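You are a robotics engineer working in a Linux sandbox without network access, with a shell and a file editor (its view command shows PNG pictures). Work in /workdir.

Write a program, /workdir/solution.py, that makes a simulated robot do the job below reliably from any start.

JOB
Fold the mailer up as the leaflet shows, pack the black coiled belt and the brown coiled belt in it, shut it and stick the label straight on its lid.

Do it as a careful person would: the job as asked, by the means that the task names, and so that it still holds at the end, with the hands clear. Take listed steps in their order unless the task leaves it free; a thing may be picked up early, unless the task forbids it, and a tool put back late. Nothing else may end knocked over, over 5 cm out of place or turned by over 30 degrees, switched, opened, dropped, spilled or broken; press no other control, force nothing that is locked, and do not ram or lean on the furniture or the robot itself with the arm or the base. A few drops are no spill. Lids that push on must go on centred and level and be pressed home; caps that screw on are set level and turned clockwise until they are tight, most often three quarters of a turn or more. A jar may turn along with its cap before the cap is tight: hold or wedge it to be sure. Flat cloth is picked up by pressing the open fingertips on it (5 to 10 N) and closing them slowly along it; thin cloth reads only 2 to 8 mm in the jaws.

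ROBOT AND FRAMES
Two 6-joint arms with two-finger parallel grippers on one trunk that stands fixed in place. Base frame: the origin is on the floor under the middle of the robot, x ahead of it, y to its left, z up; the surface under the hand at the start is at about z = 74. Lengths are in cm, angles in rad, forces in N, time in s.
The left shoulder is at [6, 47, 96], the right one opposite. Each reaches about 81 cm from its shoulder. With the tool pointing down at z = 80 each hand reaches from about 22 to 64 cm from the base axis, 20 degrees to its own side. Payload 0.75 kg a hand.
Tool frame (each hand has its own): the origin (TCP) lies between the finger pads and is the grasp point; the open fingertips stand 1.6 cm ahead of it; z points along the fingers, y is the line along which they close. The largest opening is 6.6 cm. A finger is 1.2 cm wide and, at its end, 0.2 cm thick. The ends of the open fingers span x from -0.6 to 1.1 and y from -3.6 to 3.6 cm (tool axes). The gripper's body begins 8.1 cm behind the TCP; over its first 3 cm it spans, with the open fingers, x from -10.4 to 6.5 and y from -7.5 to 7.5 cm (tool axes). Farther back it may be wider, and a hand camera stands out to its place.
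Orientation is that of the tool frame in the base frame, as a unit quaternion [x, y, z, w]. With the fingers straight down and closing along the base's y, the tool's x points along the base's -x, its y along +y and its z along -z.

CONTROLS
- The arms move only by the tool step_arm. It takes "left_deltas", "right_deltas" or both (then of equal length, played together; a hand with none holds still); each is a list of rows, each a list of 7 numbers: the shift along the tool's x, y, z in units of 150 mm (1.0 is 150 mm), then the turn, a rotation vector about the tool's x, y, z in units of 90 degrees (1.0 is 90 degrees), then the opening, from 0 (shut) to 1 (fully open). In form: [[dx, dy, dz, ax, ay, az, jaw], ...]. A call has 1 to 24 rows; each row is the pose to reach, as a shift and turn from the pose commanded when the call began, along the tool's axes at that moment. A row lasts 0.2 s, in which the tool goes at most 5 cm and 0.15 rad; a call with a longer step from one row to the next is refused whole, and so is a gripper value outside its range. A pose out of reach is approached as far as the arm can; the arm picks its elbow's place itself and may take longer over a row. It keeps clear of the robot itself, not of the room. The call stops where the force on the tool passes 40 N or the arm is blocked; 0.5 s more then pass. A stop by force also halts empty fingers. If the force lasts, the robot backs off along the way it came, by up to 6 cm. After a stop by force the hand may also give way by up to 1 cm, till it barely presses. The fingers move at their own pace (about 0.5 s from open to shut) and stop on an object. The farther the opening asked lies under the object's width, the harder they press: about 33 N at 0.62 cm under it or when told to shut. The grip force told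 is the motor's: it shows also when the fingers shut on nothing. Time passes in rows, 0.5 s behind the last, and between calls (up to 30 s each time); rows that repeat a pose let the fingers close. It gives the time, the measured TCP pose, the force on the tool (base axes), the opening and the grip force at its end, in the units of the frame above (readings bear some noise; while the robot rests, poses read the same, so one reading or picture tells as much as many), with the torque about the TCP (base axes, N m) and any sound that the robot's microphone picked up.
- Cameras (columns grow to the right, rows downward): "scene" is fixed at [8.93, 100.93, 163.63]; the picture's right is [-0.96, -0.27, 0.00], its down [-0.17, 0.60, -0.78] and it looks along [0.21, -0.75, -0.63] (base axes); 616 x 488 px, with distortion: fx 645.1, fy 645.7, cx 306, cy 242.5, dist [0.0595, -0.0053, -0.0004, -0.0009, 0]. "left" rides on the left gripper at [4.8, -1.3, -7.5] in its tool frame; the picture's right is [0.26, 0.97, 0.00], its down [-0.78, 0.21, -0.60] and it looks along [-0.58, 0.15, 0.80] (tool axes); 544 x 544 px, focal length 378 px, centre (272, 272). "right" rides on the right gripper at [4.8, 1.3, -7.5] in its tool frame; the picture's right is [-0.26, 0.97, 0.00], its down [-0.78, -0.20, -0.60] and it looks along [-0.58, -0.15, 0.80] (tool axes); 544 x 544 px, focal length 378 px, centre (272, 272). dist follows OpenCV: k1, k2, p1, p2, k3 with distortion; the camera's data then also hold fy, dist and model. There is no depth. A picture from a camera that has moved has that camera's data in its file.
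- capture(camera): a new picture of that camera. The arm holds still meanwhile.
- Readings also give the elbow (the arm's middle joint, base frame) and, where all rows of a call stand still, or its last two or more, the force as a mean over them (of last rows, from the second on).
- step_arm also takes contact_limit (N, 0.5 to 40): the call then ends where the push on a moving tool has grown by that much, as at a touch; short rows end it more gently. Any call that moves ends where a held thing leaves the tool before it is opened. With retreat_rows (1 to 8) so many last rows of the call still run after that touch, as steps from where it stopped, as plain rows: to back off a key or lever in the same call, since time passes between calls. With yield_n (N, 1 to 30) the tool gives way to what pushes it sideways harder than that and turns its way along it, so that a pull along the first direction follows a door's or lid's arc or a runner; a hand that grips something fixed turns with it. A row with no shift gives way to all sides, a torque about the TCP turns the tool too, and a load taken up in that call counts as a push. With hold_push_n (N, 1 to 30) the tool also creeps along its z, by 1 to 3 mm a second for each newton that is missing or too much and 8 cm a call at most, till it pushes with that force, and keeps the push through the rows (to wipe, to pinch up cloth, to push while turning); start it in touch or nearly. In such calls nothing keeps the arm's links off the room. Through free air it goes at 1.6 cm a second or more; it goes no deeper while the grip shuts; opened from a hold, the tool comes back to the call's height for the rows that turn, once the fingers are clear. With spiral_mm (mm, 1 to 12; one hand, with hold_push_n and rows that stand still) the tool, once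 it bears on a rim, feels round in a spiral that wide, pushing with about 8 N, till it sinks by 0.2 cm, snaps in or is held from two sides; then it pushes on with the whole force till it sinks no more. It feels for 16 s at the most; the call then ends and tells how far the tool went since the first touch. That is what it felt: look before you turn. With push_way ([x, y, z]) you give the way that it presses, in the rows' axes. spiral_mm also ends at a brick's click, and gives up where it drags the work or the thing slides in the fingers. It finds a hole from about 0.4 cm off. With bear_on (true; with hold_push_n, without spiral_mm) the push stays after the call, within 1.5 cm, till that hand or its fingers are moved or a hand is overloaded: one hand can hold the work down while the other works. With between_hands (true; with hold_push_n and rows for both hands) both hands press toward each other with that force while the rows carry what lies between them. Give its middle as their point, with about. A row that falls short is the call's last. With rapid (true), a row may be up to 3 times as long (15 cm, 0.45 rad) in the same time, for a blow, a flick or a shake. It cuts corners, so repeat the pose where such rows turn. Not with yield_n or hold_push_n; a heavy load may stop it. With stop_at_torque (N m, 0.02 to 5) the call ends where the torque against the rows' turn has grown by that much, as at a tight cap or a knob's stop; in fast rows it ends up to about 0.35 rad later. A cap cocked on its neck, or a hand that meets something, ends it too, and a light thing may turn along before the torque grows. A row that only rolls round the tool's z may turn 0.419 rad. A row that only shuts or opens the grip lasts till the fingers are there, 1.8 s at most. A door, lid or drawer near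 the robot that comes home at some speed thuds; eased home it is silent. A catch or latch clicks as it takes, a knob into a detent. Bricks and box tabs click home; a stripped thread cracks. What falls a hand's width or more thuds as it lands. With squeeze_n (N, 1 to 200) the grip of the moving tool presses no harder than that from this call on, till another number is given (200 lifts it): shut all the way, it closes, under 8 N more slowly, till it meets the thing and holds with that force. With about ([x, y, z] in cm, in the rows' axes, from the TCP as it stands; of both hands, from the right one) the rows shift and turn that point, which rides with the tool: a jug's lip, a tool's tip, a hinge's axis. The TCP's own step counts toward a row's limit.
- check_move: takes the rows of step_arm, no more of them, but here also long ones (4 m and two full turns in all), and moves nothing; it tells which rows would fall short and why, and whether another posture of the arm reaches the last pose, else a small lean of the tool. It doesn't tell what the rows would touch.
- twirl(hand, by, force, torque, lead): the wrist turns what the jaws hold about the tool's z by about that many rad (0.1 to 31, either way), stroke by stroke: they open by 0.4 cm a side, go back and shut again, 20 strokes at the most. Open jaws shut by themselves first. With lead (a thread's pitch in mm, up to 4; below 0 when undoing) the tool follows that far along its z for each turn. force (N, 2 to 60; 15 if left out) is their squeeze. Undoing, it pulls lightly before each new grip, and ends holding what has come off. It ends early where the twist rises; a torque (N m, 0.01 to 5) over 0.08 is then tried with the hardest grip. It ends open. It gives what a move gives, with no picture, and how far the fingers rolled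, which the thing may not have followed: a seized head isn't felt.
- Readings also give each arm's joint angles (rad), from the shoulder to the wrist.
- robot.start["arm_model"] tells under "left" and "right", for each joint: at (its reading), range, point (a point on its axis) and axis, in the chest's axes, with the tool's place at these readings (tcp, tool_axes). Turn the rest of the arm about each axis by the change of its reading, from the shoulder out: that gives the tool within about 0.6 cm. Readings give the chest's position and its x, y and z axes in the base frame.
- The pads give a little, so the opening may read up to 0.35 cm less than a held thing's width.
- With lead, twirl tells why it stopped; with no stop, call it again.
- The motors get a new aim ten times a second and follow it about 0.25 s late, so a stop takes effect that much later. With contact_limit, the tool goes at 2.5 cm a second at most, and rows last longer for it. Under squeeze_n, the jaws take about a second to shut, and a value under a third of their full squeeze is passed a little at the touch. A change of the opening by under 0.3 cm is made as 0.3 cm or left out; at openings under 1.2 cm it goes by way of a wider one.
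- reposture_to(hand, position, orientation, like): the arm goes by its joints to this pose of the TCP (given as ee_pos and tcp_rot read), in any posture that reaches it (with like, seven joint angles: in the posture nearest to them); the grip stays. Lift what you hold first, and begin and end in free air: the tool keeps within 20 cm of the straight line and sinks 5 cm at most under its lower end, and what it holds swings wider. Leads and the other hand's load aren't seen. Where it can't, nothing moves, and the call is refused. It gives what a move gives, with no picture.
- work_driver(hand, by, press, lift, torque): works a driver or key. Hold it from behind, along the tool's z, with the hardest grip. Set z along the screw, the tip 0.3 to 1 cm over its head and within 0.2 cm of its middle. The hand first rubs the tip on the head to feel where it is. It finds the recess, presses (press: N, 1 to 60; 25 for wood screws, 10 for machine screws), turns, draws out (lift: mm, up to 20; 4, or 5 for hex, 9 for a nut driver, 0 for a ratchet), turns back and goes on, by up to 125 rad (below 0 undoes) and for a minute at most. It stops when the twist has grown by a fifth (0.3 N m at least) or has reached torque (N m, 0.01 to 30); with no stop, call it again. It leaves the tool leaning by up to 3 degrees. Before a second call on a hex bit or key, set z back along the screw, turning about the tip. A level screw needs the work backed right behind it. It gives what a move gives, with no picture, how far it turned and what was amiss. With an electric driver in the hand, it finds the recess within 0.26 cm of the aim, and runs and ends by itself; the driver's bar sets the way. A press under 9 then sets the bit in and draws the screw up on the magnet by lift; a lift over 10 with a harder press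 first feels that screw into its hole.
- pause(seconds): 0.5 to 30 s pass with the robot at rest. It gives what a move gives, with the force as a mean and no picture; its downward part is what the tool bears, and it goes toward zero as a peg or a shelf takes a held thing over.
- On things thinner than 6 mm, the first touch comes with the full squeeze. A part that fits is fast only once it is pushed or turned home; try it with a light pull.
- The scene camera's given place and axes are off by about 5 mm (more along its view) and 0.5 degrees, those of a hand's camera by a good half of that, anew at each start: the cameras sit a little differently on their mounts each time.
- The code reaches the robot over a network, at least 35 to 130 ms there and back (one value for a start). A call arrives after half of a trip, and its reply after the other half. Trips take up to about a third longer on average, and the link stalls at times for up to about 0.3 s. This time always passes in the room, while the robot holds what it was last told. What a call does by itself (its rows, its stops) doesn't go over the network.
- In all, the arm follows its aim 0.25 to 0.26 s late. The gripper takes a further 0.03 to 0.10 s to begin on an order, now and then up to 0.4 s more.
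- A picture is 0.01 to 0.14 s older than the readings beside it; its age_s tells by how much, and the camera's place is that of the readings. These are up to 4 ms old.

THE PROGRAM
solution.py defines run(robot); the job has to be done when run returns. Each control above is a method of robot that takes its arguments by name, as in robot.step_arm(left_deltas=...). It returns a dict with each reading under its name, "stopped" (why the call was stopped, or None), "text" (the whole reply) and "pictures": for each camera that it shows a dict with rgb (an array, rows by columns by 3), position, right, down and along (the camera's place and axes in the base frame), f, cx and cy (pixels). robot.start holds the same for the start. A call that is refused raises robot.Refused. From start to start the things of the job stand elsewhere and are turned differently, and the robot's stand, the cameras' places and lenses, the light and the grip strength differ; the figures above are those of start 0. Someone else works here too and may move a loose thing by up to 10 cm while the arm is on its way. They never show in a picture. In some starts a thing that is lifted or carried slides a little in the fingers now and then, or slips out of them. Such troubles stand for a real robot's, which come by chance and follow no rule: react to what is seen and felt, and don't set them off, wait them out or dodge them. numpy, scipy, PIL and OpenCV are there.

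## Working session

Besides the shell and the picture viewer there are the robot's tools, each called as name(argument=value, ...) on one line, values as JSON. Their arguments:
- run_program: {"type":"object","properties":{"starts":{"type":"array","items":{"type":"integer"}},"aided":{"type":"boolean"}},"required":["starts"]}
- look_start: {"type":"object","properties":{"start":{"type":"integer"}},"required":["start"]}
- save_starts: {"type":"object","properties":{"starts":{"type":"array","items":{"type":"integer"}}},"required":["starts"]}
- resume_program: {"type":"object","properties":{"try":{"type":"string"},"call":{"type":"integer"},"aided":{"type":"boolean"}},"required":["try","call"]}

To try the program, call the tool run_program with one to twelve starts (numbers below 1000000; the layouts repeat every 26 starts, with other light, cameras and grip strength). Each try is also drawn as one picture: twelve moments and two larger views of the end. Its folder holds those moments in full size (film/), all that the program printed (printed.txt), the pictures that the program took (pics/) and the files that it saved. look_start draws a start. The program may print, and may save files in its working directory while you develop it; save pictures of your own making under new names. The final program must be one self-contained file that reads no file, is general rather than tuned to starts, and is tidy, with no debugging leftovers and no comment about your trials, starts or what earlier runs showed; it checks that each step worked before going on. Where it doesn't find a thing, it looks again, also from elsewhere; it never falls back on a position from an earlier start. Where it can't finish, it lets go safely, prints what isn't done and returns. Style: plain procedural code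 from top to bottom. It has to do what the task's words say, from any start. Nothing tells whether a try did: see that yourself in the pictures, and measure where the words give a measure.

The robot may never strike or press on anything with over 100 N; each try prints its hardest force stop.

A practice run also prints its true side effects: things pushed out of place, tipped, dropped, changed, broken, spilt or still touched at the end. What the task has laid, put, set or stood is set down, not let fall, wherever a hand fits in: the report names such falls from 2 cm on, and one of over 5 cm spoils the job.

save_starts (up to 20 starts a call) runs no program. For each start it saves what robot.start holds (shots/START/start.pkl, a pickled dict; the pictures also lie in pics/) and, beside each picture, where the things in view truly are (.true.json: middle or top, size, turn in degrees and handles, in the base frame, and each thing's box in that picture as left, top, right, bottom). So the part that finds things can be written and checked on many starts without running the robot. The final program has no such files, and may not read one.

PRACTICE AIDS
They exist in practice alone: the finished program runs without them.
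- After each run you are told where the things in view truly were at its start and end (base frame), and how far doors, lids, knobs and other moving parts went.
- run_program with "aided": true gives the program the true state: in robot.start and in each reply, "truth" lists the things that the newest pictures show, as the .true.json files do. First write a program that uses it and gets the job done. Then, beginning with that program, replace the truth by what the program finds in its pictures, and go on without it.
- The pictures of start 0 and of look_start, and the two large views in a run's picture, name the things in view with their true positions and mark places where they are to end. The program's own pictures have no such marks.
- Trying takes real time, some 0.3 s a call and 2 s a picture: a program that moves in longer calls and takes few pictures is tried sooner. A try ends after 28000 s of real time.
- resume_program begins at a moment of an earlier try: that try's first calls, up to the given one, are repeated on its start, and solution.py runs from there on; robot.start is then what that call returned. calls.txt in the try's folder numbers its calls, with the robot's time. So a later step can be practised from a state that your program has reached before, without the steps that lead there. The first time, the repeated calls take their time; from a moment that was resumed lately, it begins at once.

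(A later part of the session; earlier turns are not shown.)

```bash
cd /workdir && cat src/e_track.py src/f_hold.py
```

```text
# ---------------------------------------------------------------- following the mailer
# A state is a row of numbers: the mailer's place, its creases' angles, and a small shift of each picture.

CREASES = list(PANELS)[1:]
ANGLES = slice(3, 3 + len(CREASES))
CORNERS = [np.array([(x, y, CARD / 2) for x, y in panel[3]]) for panel in PANELS.values()]
LIMITS = {'front': (0, 120), 'back': (0, 120), 'lid': (-25, 93), 'tuck': (-10, 125), 'ear': (-55, 125),
          'wing': (-15, 130), 'outer': (0, 93), 'top': (0, 100), 'inner': (0, 110)}
SIDE_SHAPES = np.array([(0, top, inner) for top in (0, 15, 30, 45) for inner in (0, 12, 25)] + [(90, 90, 90)]
                       + [(outer, top, inner) for outer in range(15, 70, 9) for top in range(15, 61, 15)
                          for inner in (12, 35, 60)])
LID_SHAPES = np.array([(lid, tuck) for lid in range(0, 91, 6) for tuck in (0, 25, 50, 68, 88)])


def limits(name):
    """The angles that a crease can have; a locked side holds its ears and the long walls."""
    first, last = name.split()[0], name.split()[-1]
    if first in S['locked'] and last != 'wing':
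        return 89.5, 90
    return (84, 93) if S['locked'] and name in ('front', 'back') else LIMITS[last]


def blank_chart():
    """For each square mm of the flat blank, the number of the panel that it belongs to."""
    chart = np.full((600, 600), -1, np.int32)
    for k, corners in enumerate(CORNERS):
        cv2.fillPoly(chart, [np.int32(10 * corners[:, 1::-1] + 300.5)], k)
    return chart


def charted(points):
    cells = np.clip(10 * points[..., :2] + 300.5, 0, 599).astype(np.int32)
    return CHART[cells[..., 0], cells[..., 1]]


def panel_edges():
    """Points along all panels' edges: the point, its outward normal, its panel, and the panel across a crease."""
    found = []
    for k, (corners, (parent, crease, way, _)) in enumerate(zip(CORNERS, PANELS.values())):
        clockwise = cv2.contourArea(np.float32(corners[:, :2]), True) < 0
        for point, out in zip(*along_outline(corners[::1 if clockwise else -1, :2], 0.7, 0.6)):
            beyond = charted(point + 0.15 * out)
            if parent and abs(point @ way - crease) < 0.01:
                found.append((point - CARD / 2 * Z, out, k, list(PANELS).index(parent)))
            elif beyond < 0 or PANELS[list(PANELS)[beyond]][0] != list(PANELS)[k]:
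                found.append((point - CARD / 2 * Z, out, k, k))
    return [np.array(column) for column in zip(*found)]


CHART = blank_chart()
EDGE, EDGE_OUT, EDGE_PANEL, EDGE_ACROSS = panel_edges()


def panel_frames(states):
    """For each state, every panel's turn and shift from the flat blank to the base frame."""
    frames = {'floor': (Rotation.from_rotvec(states[:, 2:3] * Z).as_matrix(),
                        np.c_[states[:, :2], np.full(len(states), TABLE)])}
    for name, angles in zip(CREASES, states[:, ANGLES].T):
        parent, crease, way, _ = PANELS[name]
        (R, t), hinge = frames[parent], crease * way + CARD / 2 * Z
        turned = R @ Rotation.from_rotvec(np.radians(angles)[:, None] * [way[1], -way[0], 0]).as_matrix()
        frames[name] = turned, t + (R - turned) @ hinge
    return [np.stack(part, 1) for part in zip(*frames.values())]


def read_card(view):
    """Add to a picture where it shows card (1) or background (-1), and how sharp its edges are in each direction."""
    grey, white = view['grey'], np.percentile(view['grey'], 90)
    share = view['warm'] / (grey + 0.06 * white)
    card = np.clip((share - 0.13) / 0.12, 0, 1)
    hands = cv2.fillPoly(np.zeros(grey.shape, np.uint8), FINGER_SHADES, 1)[:, ::SIDE[view['name']]].copy()
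    other = hand_points(view['other hand'])
    for u, v in np.int32(project(view, other[(other - view['place']) @ view['axes'][:, 2] > 4])):
        cv2.circle(hands, (int(u), int(v)), 14, 1, -1)
    bare = (1 - card) * np.clip(grey / white * 8 - 1.8, 0, 1) * (1 - hands)
    unknown = cv2.morphologyEx(np.uint8(card + bare < 0.5), cv2.MORPH_OPEN, np.ones((7, 7)))
    known = 1 - cv2.dilate(unknown, np.ones((9, 9)))
    slopes = [np.array(np.gradient(image))[::-1] for image in (np.log(grey + 0.1 * white), 1.5 * np.minimum(share, 0.4))]
    tensor = sum(np.dstack([gx * gx, 2 * gx * gy, gy * gy]) for gx, gy in slopes)
    strength = tensor[..., 0] + tensor[..., 2]
    tensor *= (known * cv2.dilate(card, np.ones((5, 5))) / (strength + SOFT ** 2))[..., None]
    view['card'] = cv2.resize(np.float32(card - bare), None, fx=0.25, fy=0.25, interpolation=cv2.INTER_AREA)
    view['edges'] = {blur: cv2.GaussianBlur(np.float32(np.dstack([tensor * np.hypot(1, blur / 2), known])), (0, 0), blur)
                     for blur in (5, 2.5, 1)}


SOFT, BASE, AREA = 0.035, 0.33, 0.04


def outline_score(view, frames, shifts):
    """How much card, less background, the panels cover in a picture."""
    R, t = frames
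    polygons = [np.int32(np.clip(4 * (project(view, corners @ R[:, k].transpose(0, 2, 1) + t[:, k, None])
                                      + shifts[:, None] - 1.5), -1e4, 1e4)) for k, corners in enumerate(CORNERS)]
    scores = []
    for state in zip(*polygons):
        mask = np.zeros(view['card'].shape, np.float32)
        for polygon in state:
            cv2.fillConvexPoly(mask, polygon, 1, shift=4)
        scores.append(np.vdot(mask, view['card']))
    return np.array(scores)


def edge_weights(view, frames):
    """How much the lower and the upper border of each edge point should show in a picture."""
    R, t = frames
    points = np.einsum('knij,nj->kni', R[:, EDGE_PANEL], EDGE) + t[:, EDGE_PANEL]
    eyes = np.einsum('kpji,kpj->kpi', R, view['place'] - t)
    hidden = False
    for k in range(len(PANELS)):
        eye = eyes[:, k, None].astype(np.float32)
        rays = (points - view['place']).astype(np.float32) @ R[:, k].astype(np.float32)
        reach = (CARD / 2 - eye[..., 2]) / (rays[..., 2] + 1e-6)
        hidden |= ((reach > 0) & (reach < 0.999) & (EDGE_PANEL != k) & (EDGE_ACROSS != k)
                   & (charted(eye + reach[..., None] * rays) == k))
    above = eyes[..., 2] > CARD / 2
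    end_on = ((eyes[:, EDGE_PANEL] - EDGE) * EDGE_OUT).sum(2) > 0
    faces = np.stack([~above[:, EDGE_PANEL] | end_on, above[:, EDGE_PANEL] | end_on], 1)
    bent_by = 1 - (R[..., 2][:, EDGE_PANEL] * R[..., 2][:, EDGE_ACROSS]).sum(2)
    shows = np.where(EDGE_PANEL == EDGE_ACROSS, 1, np.minimum(2 * bent_by, 1) * ~(above[:, EDGE_PANEL] & above[:, EDGE_ACROSS]))
    return faces * (shows * ~hidden / faces.sum(1))[:, None]


def edge_pixels(view, frames, shifts):
    """The pixels of the edge points' two borders, and the edges' normals in the picture."""
    R, t = frames[0][:, EDGE_PANEL], frames[1][:, EDGE_PANEL]
    points = np.einsum('knij,nj->kni', R, EDGE) + t
    pixels = np.stack([project(view, points + side * CARD / 2 * R[..., 2]) for side in (-1, 1)], 1)
    along = project(view, points + 0.1 * np.einsum('knij,nj->kni', R, np.cross(EDGE_OUT, Z))) - pixels.mean(1)
    return pixels + shifts[:, None, None], along[..., ::-1] * [1, -1] / (np.linalg.norm(along, axis=2, keepdims=True) + 1e-6)


def edge_score(view, frames, shifts, weights, blur):
    """How many of the edges that should show in a picture do so, less those that do not."""
    pixels, n = edge_pixels(view, frames, shifts)
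    found = cv2.remap(view['edges'][blur], np.float32(pixels.reshape(len(pixels), -1, 2)), None, cv2.INTER_LINEAR)
    found, (nx, ny) = found.reshape(len(pixels), 2, -1, 4), np.moveaxis(n, 2, 0)[:, :, None]
    across = found[..., 0] * nx * nx + found[..., 1] * nx * ny + found[..., 2] * ny * ny
    return (weights * (np.tanh(across) - BASE * found[..., 3])).sum((1, 2))


def fit_mailer(views, expected):
    """The state that best explains some pictures and is not needlessly far from the expected one."""
    scale = np.r_[0.3, 0.3, 0.02, [4] * len(CREASES), [3] * 2 * len(views)]
    low, high = (np.r_[[-np.inf * s] * 3, [limits(name)[k] for name in CREASES], [-12 * s] * 2 * len(views)]
                 for k, s in enumerate((1, -1)))

    def shifts(states):
        return states[:, ANGLES.stop:].reshape(len(states), -1, 2).transpose(1, 0, 2)

    def surprise(states):
        off = ((states - expected) / scale) ** 2
        return 0.1 * np.log1p(off[:, :3].sum(1)) + 0.8 * np.log1p(off[:, ANGLES] / 2).sum(1) + off[:, ANGLES.stop:].sum(1)

    def score(states, blur=None):
        frames, total = panel_frames(states), -surprise(states)
        for view, shift in zip(views, shifts(states)):
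            total += AREA * outline_score(view, frames, shift)
            if blur:
                total += edge_score(view, frames, shift, edge_weights(view, frames), blur)
        return total

    def scan(state, columns, values, blur=None):
        states = np.tile(state, (len(values) + 1, 1))
        states[1:, columns] = values
        states = np.unique(np.clip(states, low, high), axis=0)
        return states[score(states, blur).argmax()]

    def polish(state, blur):
        weights = [edge_weights(view, panel_frames(state[None])) for view in views]
        nudges = 0.06 * blur * np.vstack([np.zeros(len(state)), np.eye(len(state)), -np.eye(len(state))])

        def loss(x):
            states = (x + nudges) * scale
            frames = panel_frames(states)
            losses = surprise(states) - sum(edge_score(view, frames, shift, weight, blur)
                                            for view, shift, weight in zip(views, shifts(states), weights))
            return losses[0], (losses[1:len(x) + 1] - losses[len(x) + 1:]) / (0.12 * blur)
        bounds = np.clip(state / scale + np.array([[-blur], [blur]]), low / scale, high / scale).T
        return scale * minimize(loss, state / scale, jac=True, bounds=bounds, options=dict(maxfun=14)).x

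    state = np.clip(expected, low, high)
    for n, size in ((6, 2.0), (3, 0.7), (2, 0.25)):
        grid = np.mgrid[-n:n + 1, -n:n + 1, -3:4].reshape(3, -1).T * [1, 1, 0.06] * size
        state = scan(state, [0, 1, 2], state[:3] + grid)
    state = polish(polish(state, 5), 2.5)
    for _ in range(3):
        before = state
        for name, shapes in (('lid', LID_SHAPES), ('left outer', SIDE_SHAPES), ('right outer', SIDE_SHAPES)):
            state = scan(state, 3 + CREASES.index(name) + np.arange(shapes.shape[1]), shapes, 5)
        for k in range(ANGLES.start, ANGLES.stop):
            state = scan(state, [k], np.arange(low[k], high[k], 4)[:, None], 2.5)
        state = polish(state, 2.5)
        if abs(state - before)[ANGLES].max() < 5:
            break
    return polish(state, 1)


def agreement(views, state):
    """How well the edges that should show in some pictures do so: 0 is no better than chance."""
    frames, found, wanted = panel_frames(state[None]), 0, 20
    for view, shift in zip(views, state[ANGLES.stop:].reshape(-1, 1, 2)):
        weights = edge_weights(view, frames)
        found += edge_score(view, frames, shift, weights, 1)[0]
        wanted += (weights * sample(view['edges'][1][..., 3], edge_pixels(view, frames, shift)[0])).sum()
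    return found / wanted


def track(views):
    """Bring the mailer's place and its creases' angles up to date, if some pictures show it well."""
    for view in views:
        read_card(view)
    state = fit_mailer(views, np.r_[S['box'], [S['fold'][name] for name in CREASES], np.zeros(2 * len(views))])
    S['agreement'] = agreement(views, state)
    if S['agreement'] > 0.1:
        S['box'], S['fold'] = state[:3], {**S['fold'], **dict(zip(CREASES, state[ANGLES]))}
        return True


def observe(h):
    """Look at the mailer with a free hand, and again if it is not where it was.  Returns the pictures."""
    seen = True
    for _ in range(0 if 'rehearsal' in S else 4):
        was, middle, distance = S['box'], to_base([1, 3 * SIDE[h], 4]), 31 if seen else 44
        views = [watch(h, middle, box_axes() @ mirror(h) @ way, distance)
                 for way in ([-0.42, 0.2, 0.88], [-0.12, 0.74, 0.66])]
        seen = track(views)
        if seen and np.linalg.norm((S['box'] - was) * [1, 1, 12]) < 5:
            return views
    if 'rehearsal' not in S:
        raise Trouble('the mailer is not seen clearly')


# ---------------------------------------------------------------- holding the mailer

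def raised(pose, by):
    return pose._replace(p=pose.p + by * Z, push=np.zeros(3))


def drawn_back(pose, by):
    return pose._replace(p=pose.p - by * pose.R[:, 2], push=np.zeros(3))


def touch_down(h, point, R, jaw, finger=0):
    """Set a fingertip on the surface at a point; returns the height at which it reads there."""
    level = np.array(point, float) + (0.48 * abs(R[2, 0]) + 0.28 * abs(R[2, 1])) * Z
    travel(h, at(h, level + 3 * Z, R, jaw, finger))
    move(**{h: at(h, level + 1.2 * Z, R, jaw, finger)})
    move(step=0.4, **{h: at(h, level - 0.35 * Z, R, jaw, finger)})
    return tip(h, finger)[2]


def hold(h, point, R, force, jaw=0.0):
    """Press the mailer on the table with the fingertips."""
    if not S[h]['holds']:
        level = touch_down(h, point, R, jaw)
        move(**{h: at(h, [*point[:2], level], R, jaw, push=-force * Z)})
        S[h]['holds'] = 'press'


def lift_off(h, height=3.0):
    goal, S[h]['holds'] = S[h]['goal'], None
    move(**{h: [raised(goal, 0), raised(goal, 1), raised(goal, height)]})


def pinch(h, pose, jaw, run):
    """Come along the fingers to a pose, with them so far open, and shut them."""
    travel(h, drawn_back(pose._replace(jaw=jaw), run))
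    move(step=1.2, rest=2, **{h: [pose._replace(jaw=jaw), pose]})
    S[h]['holds'] = 'pinch'


def let_go(h, jaw, run=5):
    goal, S[h]['holds'] = drawn_back(S[h]['goal'], 0), None
    move(**{h: [goal, goal._replace(jaw=jaw), goal._replace(jaw=jaw), drawn_back(goal._replace(jaw=jaw), run)]})


def grip_side_wall(h):
    """Hold the mailer by a finished side wall."""
    if S[h]['holds'] != 'pinch':
        pinch(h, at(h, [-1.3, 8.48, 4.5], leaning(-44, 0)), 0.5, 6)
        move(**{h: S[h]['goal']._replace(push=-20 * Z)})


def release(h):
    if S[h]['holds'] == 'pinch':
        let_go(h, 0.5, 6)
    elif S[h]['holds'] == 'belt':
        put_back_belt(h)
    elif S[h]['holds'] == 'press':
        lift_off(h)


# ---------------------------------------------------------------- shifting the mailer

def carry(place):
    """Take the mailer along with the hands that hold it."""
    goals = {h: S[h]['goal'] for h in HANDS if S[h]['holds']}
    ways, here = {h: [] for h in goals}, S['box']
    for box in np.linspace(here, place, 7):
        for h, goal in goals.items():
            ways[h].append(Pose(carried(goal.p[None], box[None])[0, 0], rot(2, box[2] - here[2]) @ goal.R, goal.jaw,
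                                goal.push * (S[h]['holds'] == 'press')))
    S['box'] = place
    move(step=0.9, **{h: way + [way[-1]._replace(push=goals[h].push)] for h, way in ways.items()})


def drag(place):
    """Slide and turn the mailer with a fingertip of each hand pressed on its flat parts, if there is room for them."""
    for h in HANDS:
        release(h)
        park(h)
    path, card = np.linspace(S['box'], place, 7), mailer_points()
    walls = cKDTree(card[card[:, 2] > TABLE + 1])

    def cost(h, point, R):
        pose = at(h, point, R)
        points = hand_points(pose)[::2]
        return (strain_at(h, [pose, raised(pose, 4)], path).max() + cramp(hand_gap(carried(points, path)).min(), 2)
                + cramp(walls.query(points, distance_upper_bound=2)[0].min(), 2) + 0.3 * (R[2, 2] + 1) + 1 / point[1]
                + cramp((SIDE[h] * to_box(points)[:, 1]).min(), 1.5))
    grips = {h: min(((h, [x, y, CARD], leaning(ahead, aside, closing))
                     for x in (-3, 0, 3) for y in (6.5, 12, 18)[:3 if angle(h, 'outer') + angle(h, 'inner') < 10 else 1]
                     for ahead in (-25, -8, 10) for aside in (0, 15, 30) for closing in range(-135, 181, 45)),
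                    key=lambda grip: cost(*grip)) for h in HANDS}
    note('drag', *[(grip[1][:2], round(cost(*grip), 1)) for grip in grips.values()])
    if max(cost(*grip) for grip in grips.values()) < 8:
        for grip in grips.values():
            hold(*grip, 10)
        carry(place)
        move(**{h: [S[h]['goal']._replace(push=-force * Z) for force in (8, 6, 5, 4, 3, 2, 1)] for h in HANDS})
        for h in HANDS:
            lift_off(h, 4)
        park('right')


def make_room(*steps):
    """Shift the mailer, if need be, to where some steps can be done."""
    if 'rehearsal' in S and not S['rehearsal']['sliding']:
        return
    for _ in range(3):
        place = best_place(steps, [(fold_the_rest if S['locked'] else fold_first_corner,)])[1]
        if place is S['box']:
            return
        holder = next((h for h in HANDS if S[h]['holds'] == 'pinch'), None)
        if 'rehearsal' in S:
            for S['box'] in np.linspace(S['box'], place, 7):
                S['rehearsal']['card'].append(mailer_points())
            return
        if holder:
            park(OTHER[holder])
            carry(place)
        else:
            drag(place)
        observe(OTHER[holder or 'right'])


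def take_over(h):
    """Let this hand alone hold the mailer, by its side wall."""
    if S[h]['holds'] != 'pinch':
        make_room((release, OTHER[h]), (grip_side_wall, h))
        release(OTHER[h])
        grip_side_wall(h)
        observe(OTHER[h])


# ---------------------------------------------------------------- bending panels

def own(h, name):
    """A panel's full name; of a pair, the one on this hand's side is meant."""
    return name if name in PANELS else h + ' ' + name


def angle(h, name):
    return S['fold'][own(h, name)]


def bent(h, fold):
    return {**S['fold'], **{own(h, name): a for name, a in fold.items()}}


def expect(h, fold):
    S['fold'] = bent(h, fold)


def spot(h, name, point, fold):
    """Where a point of the flat blank is at these crease angles, in the terms of `at`."""
    return mirror(h) @ folded(own(h, name), mirror(h) @ point, bent(h, fold))


def axes(h, name, fold):
    """How a panel is turned at these crease angles, in the terms of `at`."""
    return mirror(h) @ panel_pose(own(h, name), bent(h, fold))[0] @ mirror(h)


def bend(h, folds, pose_for, step=1.5):
    """Move the hand as `pose_for` says while the creases go through these angles."""
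    way, last = [], {name: angle(h, name) for fold in folds for name in fold}
    for fold in folds:
        stages = [{name: a + u * (fold.get(name, a) - a) for name, a in last.items()} for u in np.arange(1, 7) / 6]
        way, last = way + [pose_for(stage) for stage in stages], stages[-1]
    expect(h, last)
    move(step=step, **{h: way})


def pinched(h, name, point, R):
    """For `bend`: the shut hand keeps its place and its axes on a panel."""
    return lambda fold: at(h, spot(h, name, point, fold), axes(h, name, fold) @ R)


def pitched(out, pitch, finger, side=0):
    """Tool axes that close along `out` and lean that way, with the given finger as the outer one."""
    along = out * sin(pitch) + Z * cos(pitch)
    return frame(-along * cos(side) - np.cross(Z, out) * sin(side), finger * (out * cos(pitch) - Z * sin(pitch)))


def pry(h, foot, out, reach, finger, top, force):
    """Bend a flat panel up to an angle with a fingertip that presses on its edge, so that it stays a little raised.

    `foot` lies under the crease, and the edge lies `reach` from it along `out`.  The finger pushes towards the
    other hand, which braces itself against it, so that the mailer neither turns nor slides.
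    """
    foot, R = np.array([*foot, 0.0]), pitched(out, 9, finger)
    foot = foot + touch_down(h, foot + (reach + 0.8) * out, R, 0.7, finger) * Z
    other = S[OTHER[h]]['goal']
    held, across = mirror(h) @ to_box(other.p + other.R @ tip_in_tool(0, 0)) - foot, np.cross(Z, out)
    skew = held @ across / (reach - held @ out) * across

    def radial(a):
        return cos(a) * out + sin(a) * Z

    def on_arc(a, r, push=(0, 0, 0)):
        return at(h, foot + r * radial(a), R, 0.7, finger, push)

    def radius():
        d = tip(h, finger) - foot
        return np.hypot(d[2], d @ out)
    braced = other._replace(push=other.push + 5 * box_axes() @ mirror(h) @ (out - skew))
    move(step=0.3, **{h: [on_arc(0, reach - 0.1, f * (skew - out) - 10 * Z) for f in (force / 2, force)],
                      OTHER[h]: [other, braced]})
    edge = radius()
    for a in np.linspace(0, top, int(top / 11) + 1)[1:]:
        push = 3 * radial(a + 90) + force * np.interp(a, [32, 80], [1, 0.5]) * (cos(a) * skew - radial(a))
        move(step=0.5, **{h: on_arc(a, edge - 0.1, push)})
        if radius() < edge - 0.7:
            break
    note('pry', edge - reach, a, radius() - edge)
    move(step=1, **{h: [on_arc(a, edge + 0.3), on_arc(a, edge + 1.3), on_arc(35, reach + 2.5)], OTHER[h]: other})


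def scoop(h, foot, out, reach, finger, pitch, depth, side=0):
    """Run the outer finger under a lifted edge and raise the panel till it lies on the pad."""
    foot, R = np.array([*foot, 0.0]), pitched(out, pitch, finger, side)
    level = touch_down(h, foot + (reach + 0.8) * out, R, 1.0, finger)
    along = sin(pitch) * out + cos(pitch) * Z
    way = [at(h, foot + (reach - 0.3) * out + level * Z, R, 1.0, finger, -3 * Z)]
    for a in np.linspace(0, 90 - pitch, 7)[1:]:
        edge = foot + reach * (cos(a) * out + sin(a) * Z) + CARD / 2 * Z
        under = min(depth, (edge[2] - level) / cos(pitch))
        way.append(at(h, edge - under * along - 0.4 * (1 - a / (90 - pitch)) * out, R, 1.0, finger))
    move(step=0.6, **{h: way})


def do(h, holding, step, done, *later):
    """Unless it is done already: make room for a step, do it while the other hand holds, and see that it has worked."""
    if done():
        return
    make_room((holding, OTHER[h]), (step, h), *((step, h) for step in later))
    holding(OTHER[h])
    step(h)
    observe(h)
    if not done():
        raise Trouble(step.__name__.replace('_', ' ') + ' did not work')
```

```bash
cd /workdir && cat src/g_fold.py src/h_pack.py
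```

```text
# ---------------------------------------------------------------- the long walls

def ear_grip(h, x, slant):
    return pinched(h, 'back ear', [x, 10.05, CARD / 2], frame([-sin(slant), -cos(slant), 0], -Z))


def hold_back_wall(h):
    hold(h, [7.6, 3, CARD], leaning(0, 30, 0), 28)


def pick_up_back_wall(h):
    """Get the flat back ear between the fingers and lift the wall by it."""
    if angle(h, 'back ear') < 8:
        pry(h, [7.6, 8.48], Y, 4.57, 1, 45, 12 + S['effort'])
    scoop(h, [7.4, 8.48], Y, 4.57, 1, 35, 3.0, side=-35)
    expect(h, {'back ear': 55})
    move(step=1.2, rest=2, **{h: ear_grip(h, 7.4, 35)({})})
    S[h]['holds'] = 'pinch'
    release(OTHER[h])
    park(OTHER[h])
    bend(h, [{'back': 45, 'back ear': 32}, {'back': 75, 'back ear': 18}], ear_grip(h, 7.4, 35))


def crease_back_wall(h):
    """Bend the wall so far that it stays half up, which leaves room for a hand over the floor."""
    bend(h, [{'back': 104, 'back ear': 13}], ear_grip(h, 7.4, 35))
    wait(10)
    bend(h, [{'back': 64, 'back ear': 25}], ear_grip(h, 7.4, 35))
    let_go(h, 0.6)
    expect(h, {'back': 54, 'back ear': 32})


def raise_back_wall():
    h = 'left'
    if 'rehearsal' not in S or S['rehearsal']['sliding']:
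        h = min(HANDS, key=lambda h: best_place([(hold_back_wall, OTHER[h]), (pick_up_back_wall, h)])[0] - 0.5 * SIDE[h])
    make_room((hold_back_wall, OTHER[h]), (pick_up_back_wall, h))
    hold_back_wall(OTHER[h])
    pick_up_back_wall(h)
    make_room((crease_back_wall, h))
    crease_back_wall(h)
    observe(h)


def hold_for_front_wall(h):
    hold(h, [3.5, 7, CARD], leaning(0, 38, 40), 28)


def pry_front_wall(h):
    pry(h, [-5.15, -2.6], -X, 5.85, -1, 66, 15 + S['effort'])
    expect(h, {'front': 25})


def overfold_front_wall(h):
    """Push the wall far past upright, so that it springs back to upright."""
    R, rest = pitched(-X, 20, -1, -8), angle(h, 'front')

    def pushing(fold, force=1):
        a = fold['front']
        point = spot(h, 'front', [-5.15 - np.interp(a, [8, 30, 60], [5.6, 5.0, 4.5]), -2.2, -0.1], fold)
        return at(h, point, R, 0.5, -1, force * a / 25 * axes(h, 'front', fold)[:, 2])
    if rest < 40:
        level = touch_down(h, [-11.9, -2.2, 0], R, 0.5, -1)
        move(step=0.4, **{h: at(h, [-10.8, -2.2, level], R, 0.5, -1, -3 * Z)})
    else:
        travel(h, drawn_back(pushing({'front': rest - 20}), 3))
    expect(h, {'front': 8 if rest < 40 else rest - 20})
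    bend(h, [{'front': a} for a in (30, 60, 90, 150 + 4 * S['effort']) if a > rest - 20], pushing, step=0.8)
    wait(10)
    bend(h, [{'front': 100}, {'front': 74}], lambda fold: pushing(fold, 0))
    expect(h, {'front': 86})
    lift_off(h, 4)


def stand_front_wall(h):
    do(h, hold_for_front_wall, pry_front_wall, lambda: angle(h, 'front') > 7)
    do(h, hold_for_front_wall, overfold_front_wall, lambda: angle(h, 'front') > 81 - 2 * S['effort'])
    release(OTHER[h])


def overfold_back_wall(h):
    grip = ear_grip(h, 8.4, 30)
    pinch(h, grip({}), 0.45, 5.5)
    halfway = {'back': 120, 'back ear': -45}
    bend(h, [{'back': 90, 'back ear': -12}, halfway, {'back': 154 + 3 * S['effort'], 'back ear': -68}], grip)
    wait(10)
    bend(h, [halfway, {'back': 88, 'back ear': -15}], grip)
    let_go(h, 0.3)
    expect(h, {'back': 82, 'back ear': -8})


def hold_side_flap(h):
    hold(h, [0, 17, CARD], leaning(-8, 25, 90), 24)


def stand_back_wall(h):
    do(h, hold_side_flap, overfold_back_wall, lambda: angle(h, 'back') > 75)
    release(OTHER[h])


# ---------------------------------------------------------------- the side walls

def fold_ear(h, wall):
    name, out = wall + ' ear', 1 if wall == 'back' else -1

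    def pushing(fold):
        a = fold[name]
        point = [out * np.interp(a, [30, 120], [6.3, 7.0]), np.interp(a, [0, 90], [12.1, 11.8]), -0.6]
        R = leaning(np.interp(a, [60, 120], [-4, -17 * out]), 48, 35)
        return at(h, spot(h, name, point, fold) + np.clip(a / 150, 0, 0.5) * Z, R)
    start = {name: angle(h, name) - 18}
    travel(h, drawn_back(pushing(start), 5))
    move(**{h: pushing(start)})
    expect(h, start)
    bend(h, [{name: 60}, {name: 160 + 3 * S['effort']}], pushing, step=1)
    wait(8)
    bend(h, [{name: 72}], pushing)
    expect(h, {name: 88})
    let_go(h, 0.0)


def fold_ears(h):
    for wall in ('back', 'front'):
        if angle(h, wall + ' ear') < 76:
            fold_ear(h, wall)


def right_front_wall(h):
    def pushing(fold):
        return at(h, spot(h, 'front', [-8.6, 7.2, -0.5], fold), leaning(-12, 50, 35))
    start = {'front': angle(h, 'front') - 14}
    travel(h, drawn_back(pushing(start), 5))
    move(**{h: pushing(start)})
    expect(h, start)
    bend(h, [{'front': 99}], pushing, step=0.6)
    wait(3 + 8 * S['effort'])
    bend(h, [{'front': 70}], pushing)
    expect(h, {'front': 86})
    let_go(h, 0.0, 8)


def right_back_wall(h):
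    def pushing(fold, aside=0):
        return at(h, spot(h, 'wing', [17.5, 10.3 + aside, -0.5], fold), leaning(15, 35, 105))
    start = {'back': angle(h, 'back') - 9}
    travel(h, pushing(start, 5))
    move(**{h: pushing(start)})
    expect(h, start)
    bend(h, [{'back': 94, 'lid': 10}], pushing, step=0.8)
    wait(1 + 8 * S['effort'])
    bend(h, [{'back': 76, 'lid': 0}], pushing)
    move(**{h: pushing({}, 6)})
    expect(h, {'back': 84})


def lift_side_wall(h):
    """Pry the flat side flap up by its end and lift it so that its creases stay bent."""
    def lifting(fold):
        d = np.interp(fold['outer'] + fold['top'], [40, 100], [3.4, 1.4])
        return at(h, spot(h, 'inner', [-2.2, 15.4 + d, -0.1], fold), pitched(Y, 40, 1, fold['outer'] / 7), 1.0, 1,
                  np.interp(fold['top'], [10, 30], [0, 5]) * axes(h, 'inner', fold)[:, 2])
    if spot(h, 'inner', [0, 20.8, 0], {})[2] < 0.8:
        pry(h, [-2.2, 15.4], Y, 5.4, 1, 50, 12 + S['effort'])
    scoop(h, [-2.2, 15.4], Y, 5.4, 1, 40, 2.0)
    expect(h, {'outer': 0, 'top': 0, 'inner': 50})
    bend(h, [{'outer': 40, 'top': 8, 'inner': 20}, {'outer': 90, 'top': 15, 'inner': 22}, {'top': 45, 'inner': 28},
             {'top': 88, 'inner': 30}], lifting, step=1)
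    wait(5)
    bend(h, [{'outer': 85, 'top': 50, 'inner': 15}, {'outer': 35, 'top': 40, 'inner': 10}], lifting)
    let_go(h, 1.0, 7)
    expect(h, {'outer': 48, 'top': 55, 'inner': 15})


def roll_side_wall(h):
    """Roll the flap over the ears with one finger, squeeze the double wall and draw it down till its tab clicks."""
    R, clicks = leaning(-8, 0, -90), S['clicks']

    def rolling(fold):
        facing = fold['outer'] + fold['top'] + fold['inner']
        point = spot(h, 'inner', [-1, 15.4 + np.interp(facing, [140, 215], [2.6, 3.9]), -0.1], fold)
        return at(h, point, R, np.interp(facing, [200, 215], [1, (9.2 - point[1]) / GAP]), 1)
    first = {'outer': angle(h, 'outer') - 12, 'top': angle(h, 'top'), 'inner': angle(h, 'inner')}
    travel(h, rolling(first)._replace(p=rolling(first).p + 1.5 * SIDE[h] * box_axes()[:, 1]))
    expect(h, first)
    bend(h, [{'outer': 92, 'top': 65, 'inner': 22}, {'outer': 91, 'top': 86, 'inner': 40},
             {'outer': 90, 'inner': 76}], rolling, step=1)
    for level in (2.3, 1.8, 1.4):
        move(step=0.4, rest=2, **{h: [at(h, [-1, 8.2, level - 0.2], R, 0.33), at(h, [-1, 8.48, level + 0.2], R)]})
        note('squeezed', gap(h), tip(h))
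        if gap(h) < 1.15 or 'rehearsal' in S:
            break
    move(rest=4, options=dict(squeeze_n=9), **{h: S[h]['goal']})
    move(step=0.25, **{h: [at(h, [-1, 8.48, z], R, push=-10 * Z) for z in (level, level - 0.6)]})
    move(options=dict(squeeze_n=200), **{h: at(h, [-1, 8.48, level], R, 0.4)})
    expect(h, {'top': 90, 'inner': 90})
    let_go(h, 0.4, 7)
    if S['clicks'] > clicks:
        S['locked'].add(h)


def press_side_wall(h):
    R, clicks = leaning(-8, 0, -45), S['clicks']
    travel(h, at(h, [-1, 8.35, 9], R))
    move(step=0.5, **{h: [at(h, [-1, 8.35, 6.3], R), at(h, [-1, 8.35, 6.2], R, push=-(26 + 3 * S['effort']) * Z)]})
    lift_off(h)
    if S['clicks'] > clicks or S['effort'] > 1 or 'rehearsal' in S:
        S['locked'].add(h)


def side_stands(h):
    return angle(h, 'outer') > 80 and angle(h, 'top') + angle(h, 'inner') > 165


def hold_for_side(h):
    if h in S['locked']:
        grip_side_wall(h)
    else:
        hold(h, [-0.8, 7, CARD], leaning(-10, 42, 103), 26)


def build_side(h):
    second = OTHER[h] in S['locked']
    if second:
        take_over(OTHER[h])
    if not side_stands(h):
        do(h, hold_for_side, fold_ears, lambda: min(angle(h, 'front ear'), angle(h, 'back ear')) > 75)
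        do(h, hold_for_side, right_front_wall, lambda: second or angle(h, 'front') > 81 - 3 * S['effort'])
        do(h, hold_for_side, right_back_wall, lambda: second or angle(h, 'back') > 80 - 3 * S['effort'])
        do(h, hold_for_side, lift_side_wall, lambda: angle(h, 'outer') > 25 and angle(h, 'top') > 20,
           roll_side_wall, press_side_wall)
        do(h, hold_for_side, roll_side_wall, lambda: side_stands(h))
    do(h, hold_for_side, press_side_wall, lambda: h in S['locked'] and side_stands(h))


# ---------------------------------------------------------------- the lid's flaps

def fold_tuck_flap(h):
    """Bend the flap so that it rests short of square and will spring against the front wall."""
    grip = pinched(h, 'tuck', [23.2, 4.9, CARD / 2], frame([-sin(20), -cos(20), 0], Z))
    pinch(h, grip({}), 0.6, 5.5)
    bend(h, [{'tuck': 60, 'lid': -8}, {'tuck': 120 + 5 * S['effort'], 'lid': -15}], grip)
    wait(5)
    bend(h, [{'tuck': 70, 'lid': -5}], grip)
    let_go(h, 0.4, 6)


def fold_wing(h):
    def pushing(fold):
        a = fold['wing']
        point = [15.6, np.interp(a, [40, 100], [11.8, 11.4]), np.interp(a, [0, 40, 130], [-0.6, 0, -0.5])]
        lid = angle(h, 'lid') + 6 * cos(a) * np.clip(a / 30, 0, 1)
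        return at(h, spot(h, 'wing', point, {**fold, 'lid': lid}), leaning(np.interp(a, [30, 130], [5, -22]), 55, 35),
                  push=np.interp(a, [0, 30], [0, 3]) * axes(h, 'wing', fold)[:, 2])
    start = {'wing': angle(h, 'wing') - 20}
    travel(h, drawn_back(pushing(start), 4))
    move(**{h: pushing(start)})
    expect(h, start)
    bend(h, [{'wing': 60}, {'wing': 165 + 3 * S['effort']}], pushing, step=1)
    wait(8)
    bend(h, [{'wing': 70}], pushing)
    expect(h, {'wing': 96})
    let_go(h, 0.0)


def fold_lid_flaps(h):
    take_over(OTHER[h])
    do(h, grip_side_wall, fold_tuck_flap, lambda: angle(h, 'tuck') > 52)
    do(h, grip_side_wall, fold_wing, lambda: angle(h, 'wing') > 86)


# ---------------------------------------------------------------- the belts

GRASP_LEAN, GRASP_HEIGHT = 25, 0.8


def grasp_pose(place, heading, jaw):
    """The fingers on either side of a belt on the table, the wrist leaning away from the heading."""
    ahead = np.array([cos(heading), sin(heading), 0])
    R = frame(ahead * sin(GRASP_LEAN) - Z * cos(GRASP_LEAN), np.cross(ahead, Z))
    return Pose(np.array([*place, TABLE + GRASP_HEIGHT]) + 0.25 * ahead - R @ tip_in_tool(jaw, 0), R, jaw)


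def best_grasp(h, places, buckle=None):
    """The cost and the heading of the best grasp that suits all these places and keeps off the buckle."""
    measure, choices = crowding(h), []
    for heading in range(-180, 180, 10):
        poses = [raised(grasp_pose(place, heading, 1.0), z) for place in places for z in (2, 6, 12)]
        off_buckle = 0 if buckle is None else 15 * sin(heading - buckle) ** 4 + sin(heading - buckle) ** 2
        ease = lack(min(slack(h, pose.p, pose.R) for pose in poses), 0.4)
        choices.append((measure(poses).sum() + off_buckle + 10 * ease, heading))
    return min(choices)


def measure_belt(view, place):
    """Where a belt lies exactly, if it is near a place, else None."""
    outward = np.array([[cos(a), sin(a), 0] for a in range(0, 360, 8)])
    far = outward[:, :2] @ (place - view['place'][:2]) > 0
    rim = BELT_RADIUS * outward + np.where(far, BELT_HEIGHT, 0.2)[:, None] * Z
    shift, shows = fit_outline([view], rim, -outward, [*place, TABLE], np.eye(3), (2, 2, 0, 0))
    return place + shift[:2] if shows > 0.55 else None


def find_buckle(view, place):
    """The way in which a belt's buckle, a straight bar beside the coil, points."""
    bar = np.stack([*np.meshgrid(np.arange(2.68, 3.2, 0.06), np.arange(-1.2, 1.3, 0.1)), np.full((25, 9), 1.6)], -1)

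    def contrast(shape, heading):
        strips = sample(view['grey'], project(view, placed(shape, [*place, np.radians(heading)])))
        return abs(np.median(np.diff(np.log(strips + 15), axis=1), 0)).sum()
    arc = bar - bar[..., 1:2] ** 2 / (2 * BELT_RADIUS) * X
    return max(range(0, 360, 3), key=lambda heading: contrast(bar, heading) - 0.4 * contrast(arc, heading))


def sight_belt(h, colour):
    """Find a belt afresh from nearby, else from farther off, else anywhere.  Returns where its buckle points."""
    was = S['belts'][colour]
    for distance in (28, 42, None):
        target = np.array([*was, TABLE + BELT_HEIGHT])
        views = [watch(h, target, np.array([-0.1, 0, 1]), distance)] if distance else overview(S['effort'])
        found = find_belts(views).get(colour)
        if found is not None:
            place = measure_belt(views[0], found) if distance == 28 else None
            S['belts'][colour] = found if place is None else place
            if place is None or np.linalg.norm(place - was) > 4:
                raise Trouble(f'the {colour} belt has moved')
            return find_buckle(views[0], place)
    raise Trouble(f'the {colour} belt is nowhere to be seen')


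def holds_belt(h):
    return 4.5 < gap(h) < 6


def pick_up_belt(h, colour, *later):
    """Take a belt across its round sides; the grasp also has to suit the later places.  Returns its heading."""
    buckle = sight_belt(h, colour)
    map_room(without=[colour])
    heading = best_grasp(h, [S['belts'][colour], *later], buckle)[1]
    travel(h, raised(grasp_pose(S['belts'][colour], heading, 1.0), 7))
    place = measure_belt(look(h), S['belts'][colour])
    if place is None:
        raise Trouble(f'the {colour} belt has moved')
    move(step=1, **{h: [raised(grasp_pose(place, heading, 1.0), z) for z in (3, 0)]})
    move(rest=3, **{h: grasp_pose(place, heading, 0.65)})
    S[h].update(holds='belt', took=S[h]['goal'])
    if not holds_belt(h):
        raise Trouble(f'missed the {colour} belt')
    move(step=1, **{h: raised(S[h]['goal'], 3.5)})
    return heading


def set_down_belt(h, pose):
    if not holds_belt(h):
        raise Trouble('a belt has slipped from the fingers')
    move(step=0.5, **{h: pose})
    move(rest=2, **{h: pose._replace(jaw=gap(h) / GAP + 0.14)})
    S[h]['holds'] = None


def put_back_belt(h):
    """Set a belt down where it was taken, if the hand still has it."""
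    if holds_belt(h):
        travel(h, raised(S[h]['took'], 3.5))
        set_down_belt(h, S[h]['took'])
    S[h]['holds'] = None
    move(**{h: S[h]['goal']._replace(jaw=max(S[h]['goal'].jaw, 0.9))})


def hand_for(places):
    """The hand that can best carry a belt between these places."""
    return min(HANDS, key=lambda h: best_grasp(h, places)[0] + (h == 'right'))


def parking_place(colour, busy):
    """The nearest place for a belt that is well reached and well clear of the busy area and of everything else."""
    map_room(without=[colour])
    here = S['belts'][colour]
    h, places = hand_for([here]), np.vstack([[*here, TABLE], MAP[::4, ::4].reshape(-1, 3)])
    depth = places[:, :2] @ S['edge'][0] - S['edge'][1]
    costs = (lack(busy.query(places[:, :2])[0], 6.5) + lack(room_gap(places), 7.5) + lack(depth, 8)
             + lack(48, abs(places[:, 1])) + 0.02 * np.linalg.norm(places[:, :2] - here, axis=1) + lack(places[:, 0], 28))
    costs[1:] += 4 + 100 * lack(slack(h, places[1:] + 3 * Z, DOWN), 0.3)
    best = min(np.argsort(costs)[:12], key=lambda k: costs[k] + best_grasp(h, [here, places[k, :2]])[0])
    map_room()
    return places[best, :2]


def move_belt(colour, place):
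    map_room(without=[colour])
    h = hand_for([S['belts'][colour], place])
    end = grasp_pose(place, pick_up_belt(h, colour, place), 0.65)
    travel(h, raised(end, 3.5))
    set_down_belt(h, end)
    S['belts'][colour] = place
    lift_off(h, 6)
    map_room()
    park(h)


def busy_area():
    """All that the mailer and the hands will sweep close to the table if the belts to be packed are out of the way."""
    map_room(without=TO_PACK)
    need = rehearse([(fold_first_corner,), (fold_the_rest,), (make_room_to_finish,), (shut_mailer, 'left')], sliding=True)
    points = np.vstack([mailer_points(), *need['card'], *(hand_points(pose) for h in HANDS for pose in need[h][::2])])
    map_room()
    return cKDTree(undersides([points[points[:, 2] < TABLE + BELT_HEIGHT + 1.2]])[:, :2])


def packing_pose(h, y):
    """A belt rests on the floor, so far to the left; the hand keeps in front of the wings."""
    y = y * SIDE[h]
    return at(h, [1.3, y, CARD + GRASP_HEIGHT + 0.3], leaning(-GRASP_LEAN - 1, -2.9 * y, -90), 0.65)


def lower_into_mailer(h, y):
    pose = packing_pose(h, y)
    travel(h, raised(drawn_back(pose, 6), 3))
    move(step=1, **{h: [drawn_back(pose, 6), drawn_back(pose, 1.5)]})


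def belts_inside(view):
    """The belts that a picture shows in the open mailer, each with how far to the left it lies."""
    places = np.mgrid[-2:2.6:0.75, -5.5:5.6:0.5, :1].reshape(3, -1).T
    found = np.array([colour_of(to_base(place), [view]) for place in places])
    return {colour: np.median(places[found == colour, 1]) for colour in TO_PACK if (found == colour).sum() > 4}


def look_inside(h):
    S['inside'] = belts_inside(observe(h)[0])
    note('inside', S['inside'])
    park(h)


def pack_belt(colour):
    if S['effort']:
        look_inside('left')
    if colour not in S['inside']:
        h = hand_for([S['belts'][colour]])
        first = next(iter(S['inside'].values()), -3.1 * SIDE[h])
        y = -np.copysign(np.clip(6.2 - abs(first), 3.1, 4.2), first)
        pick_up_belt(h, colour)
        lower_into_mailer(h, y)
        set_down_belt(h, packing_pose(h, y))
        out = drawn_back(S[h]['goal'], 6)
        move(step=1, **{h: [out, raised(out, 2)]})
        look_inside(h)
```

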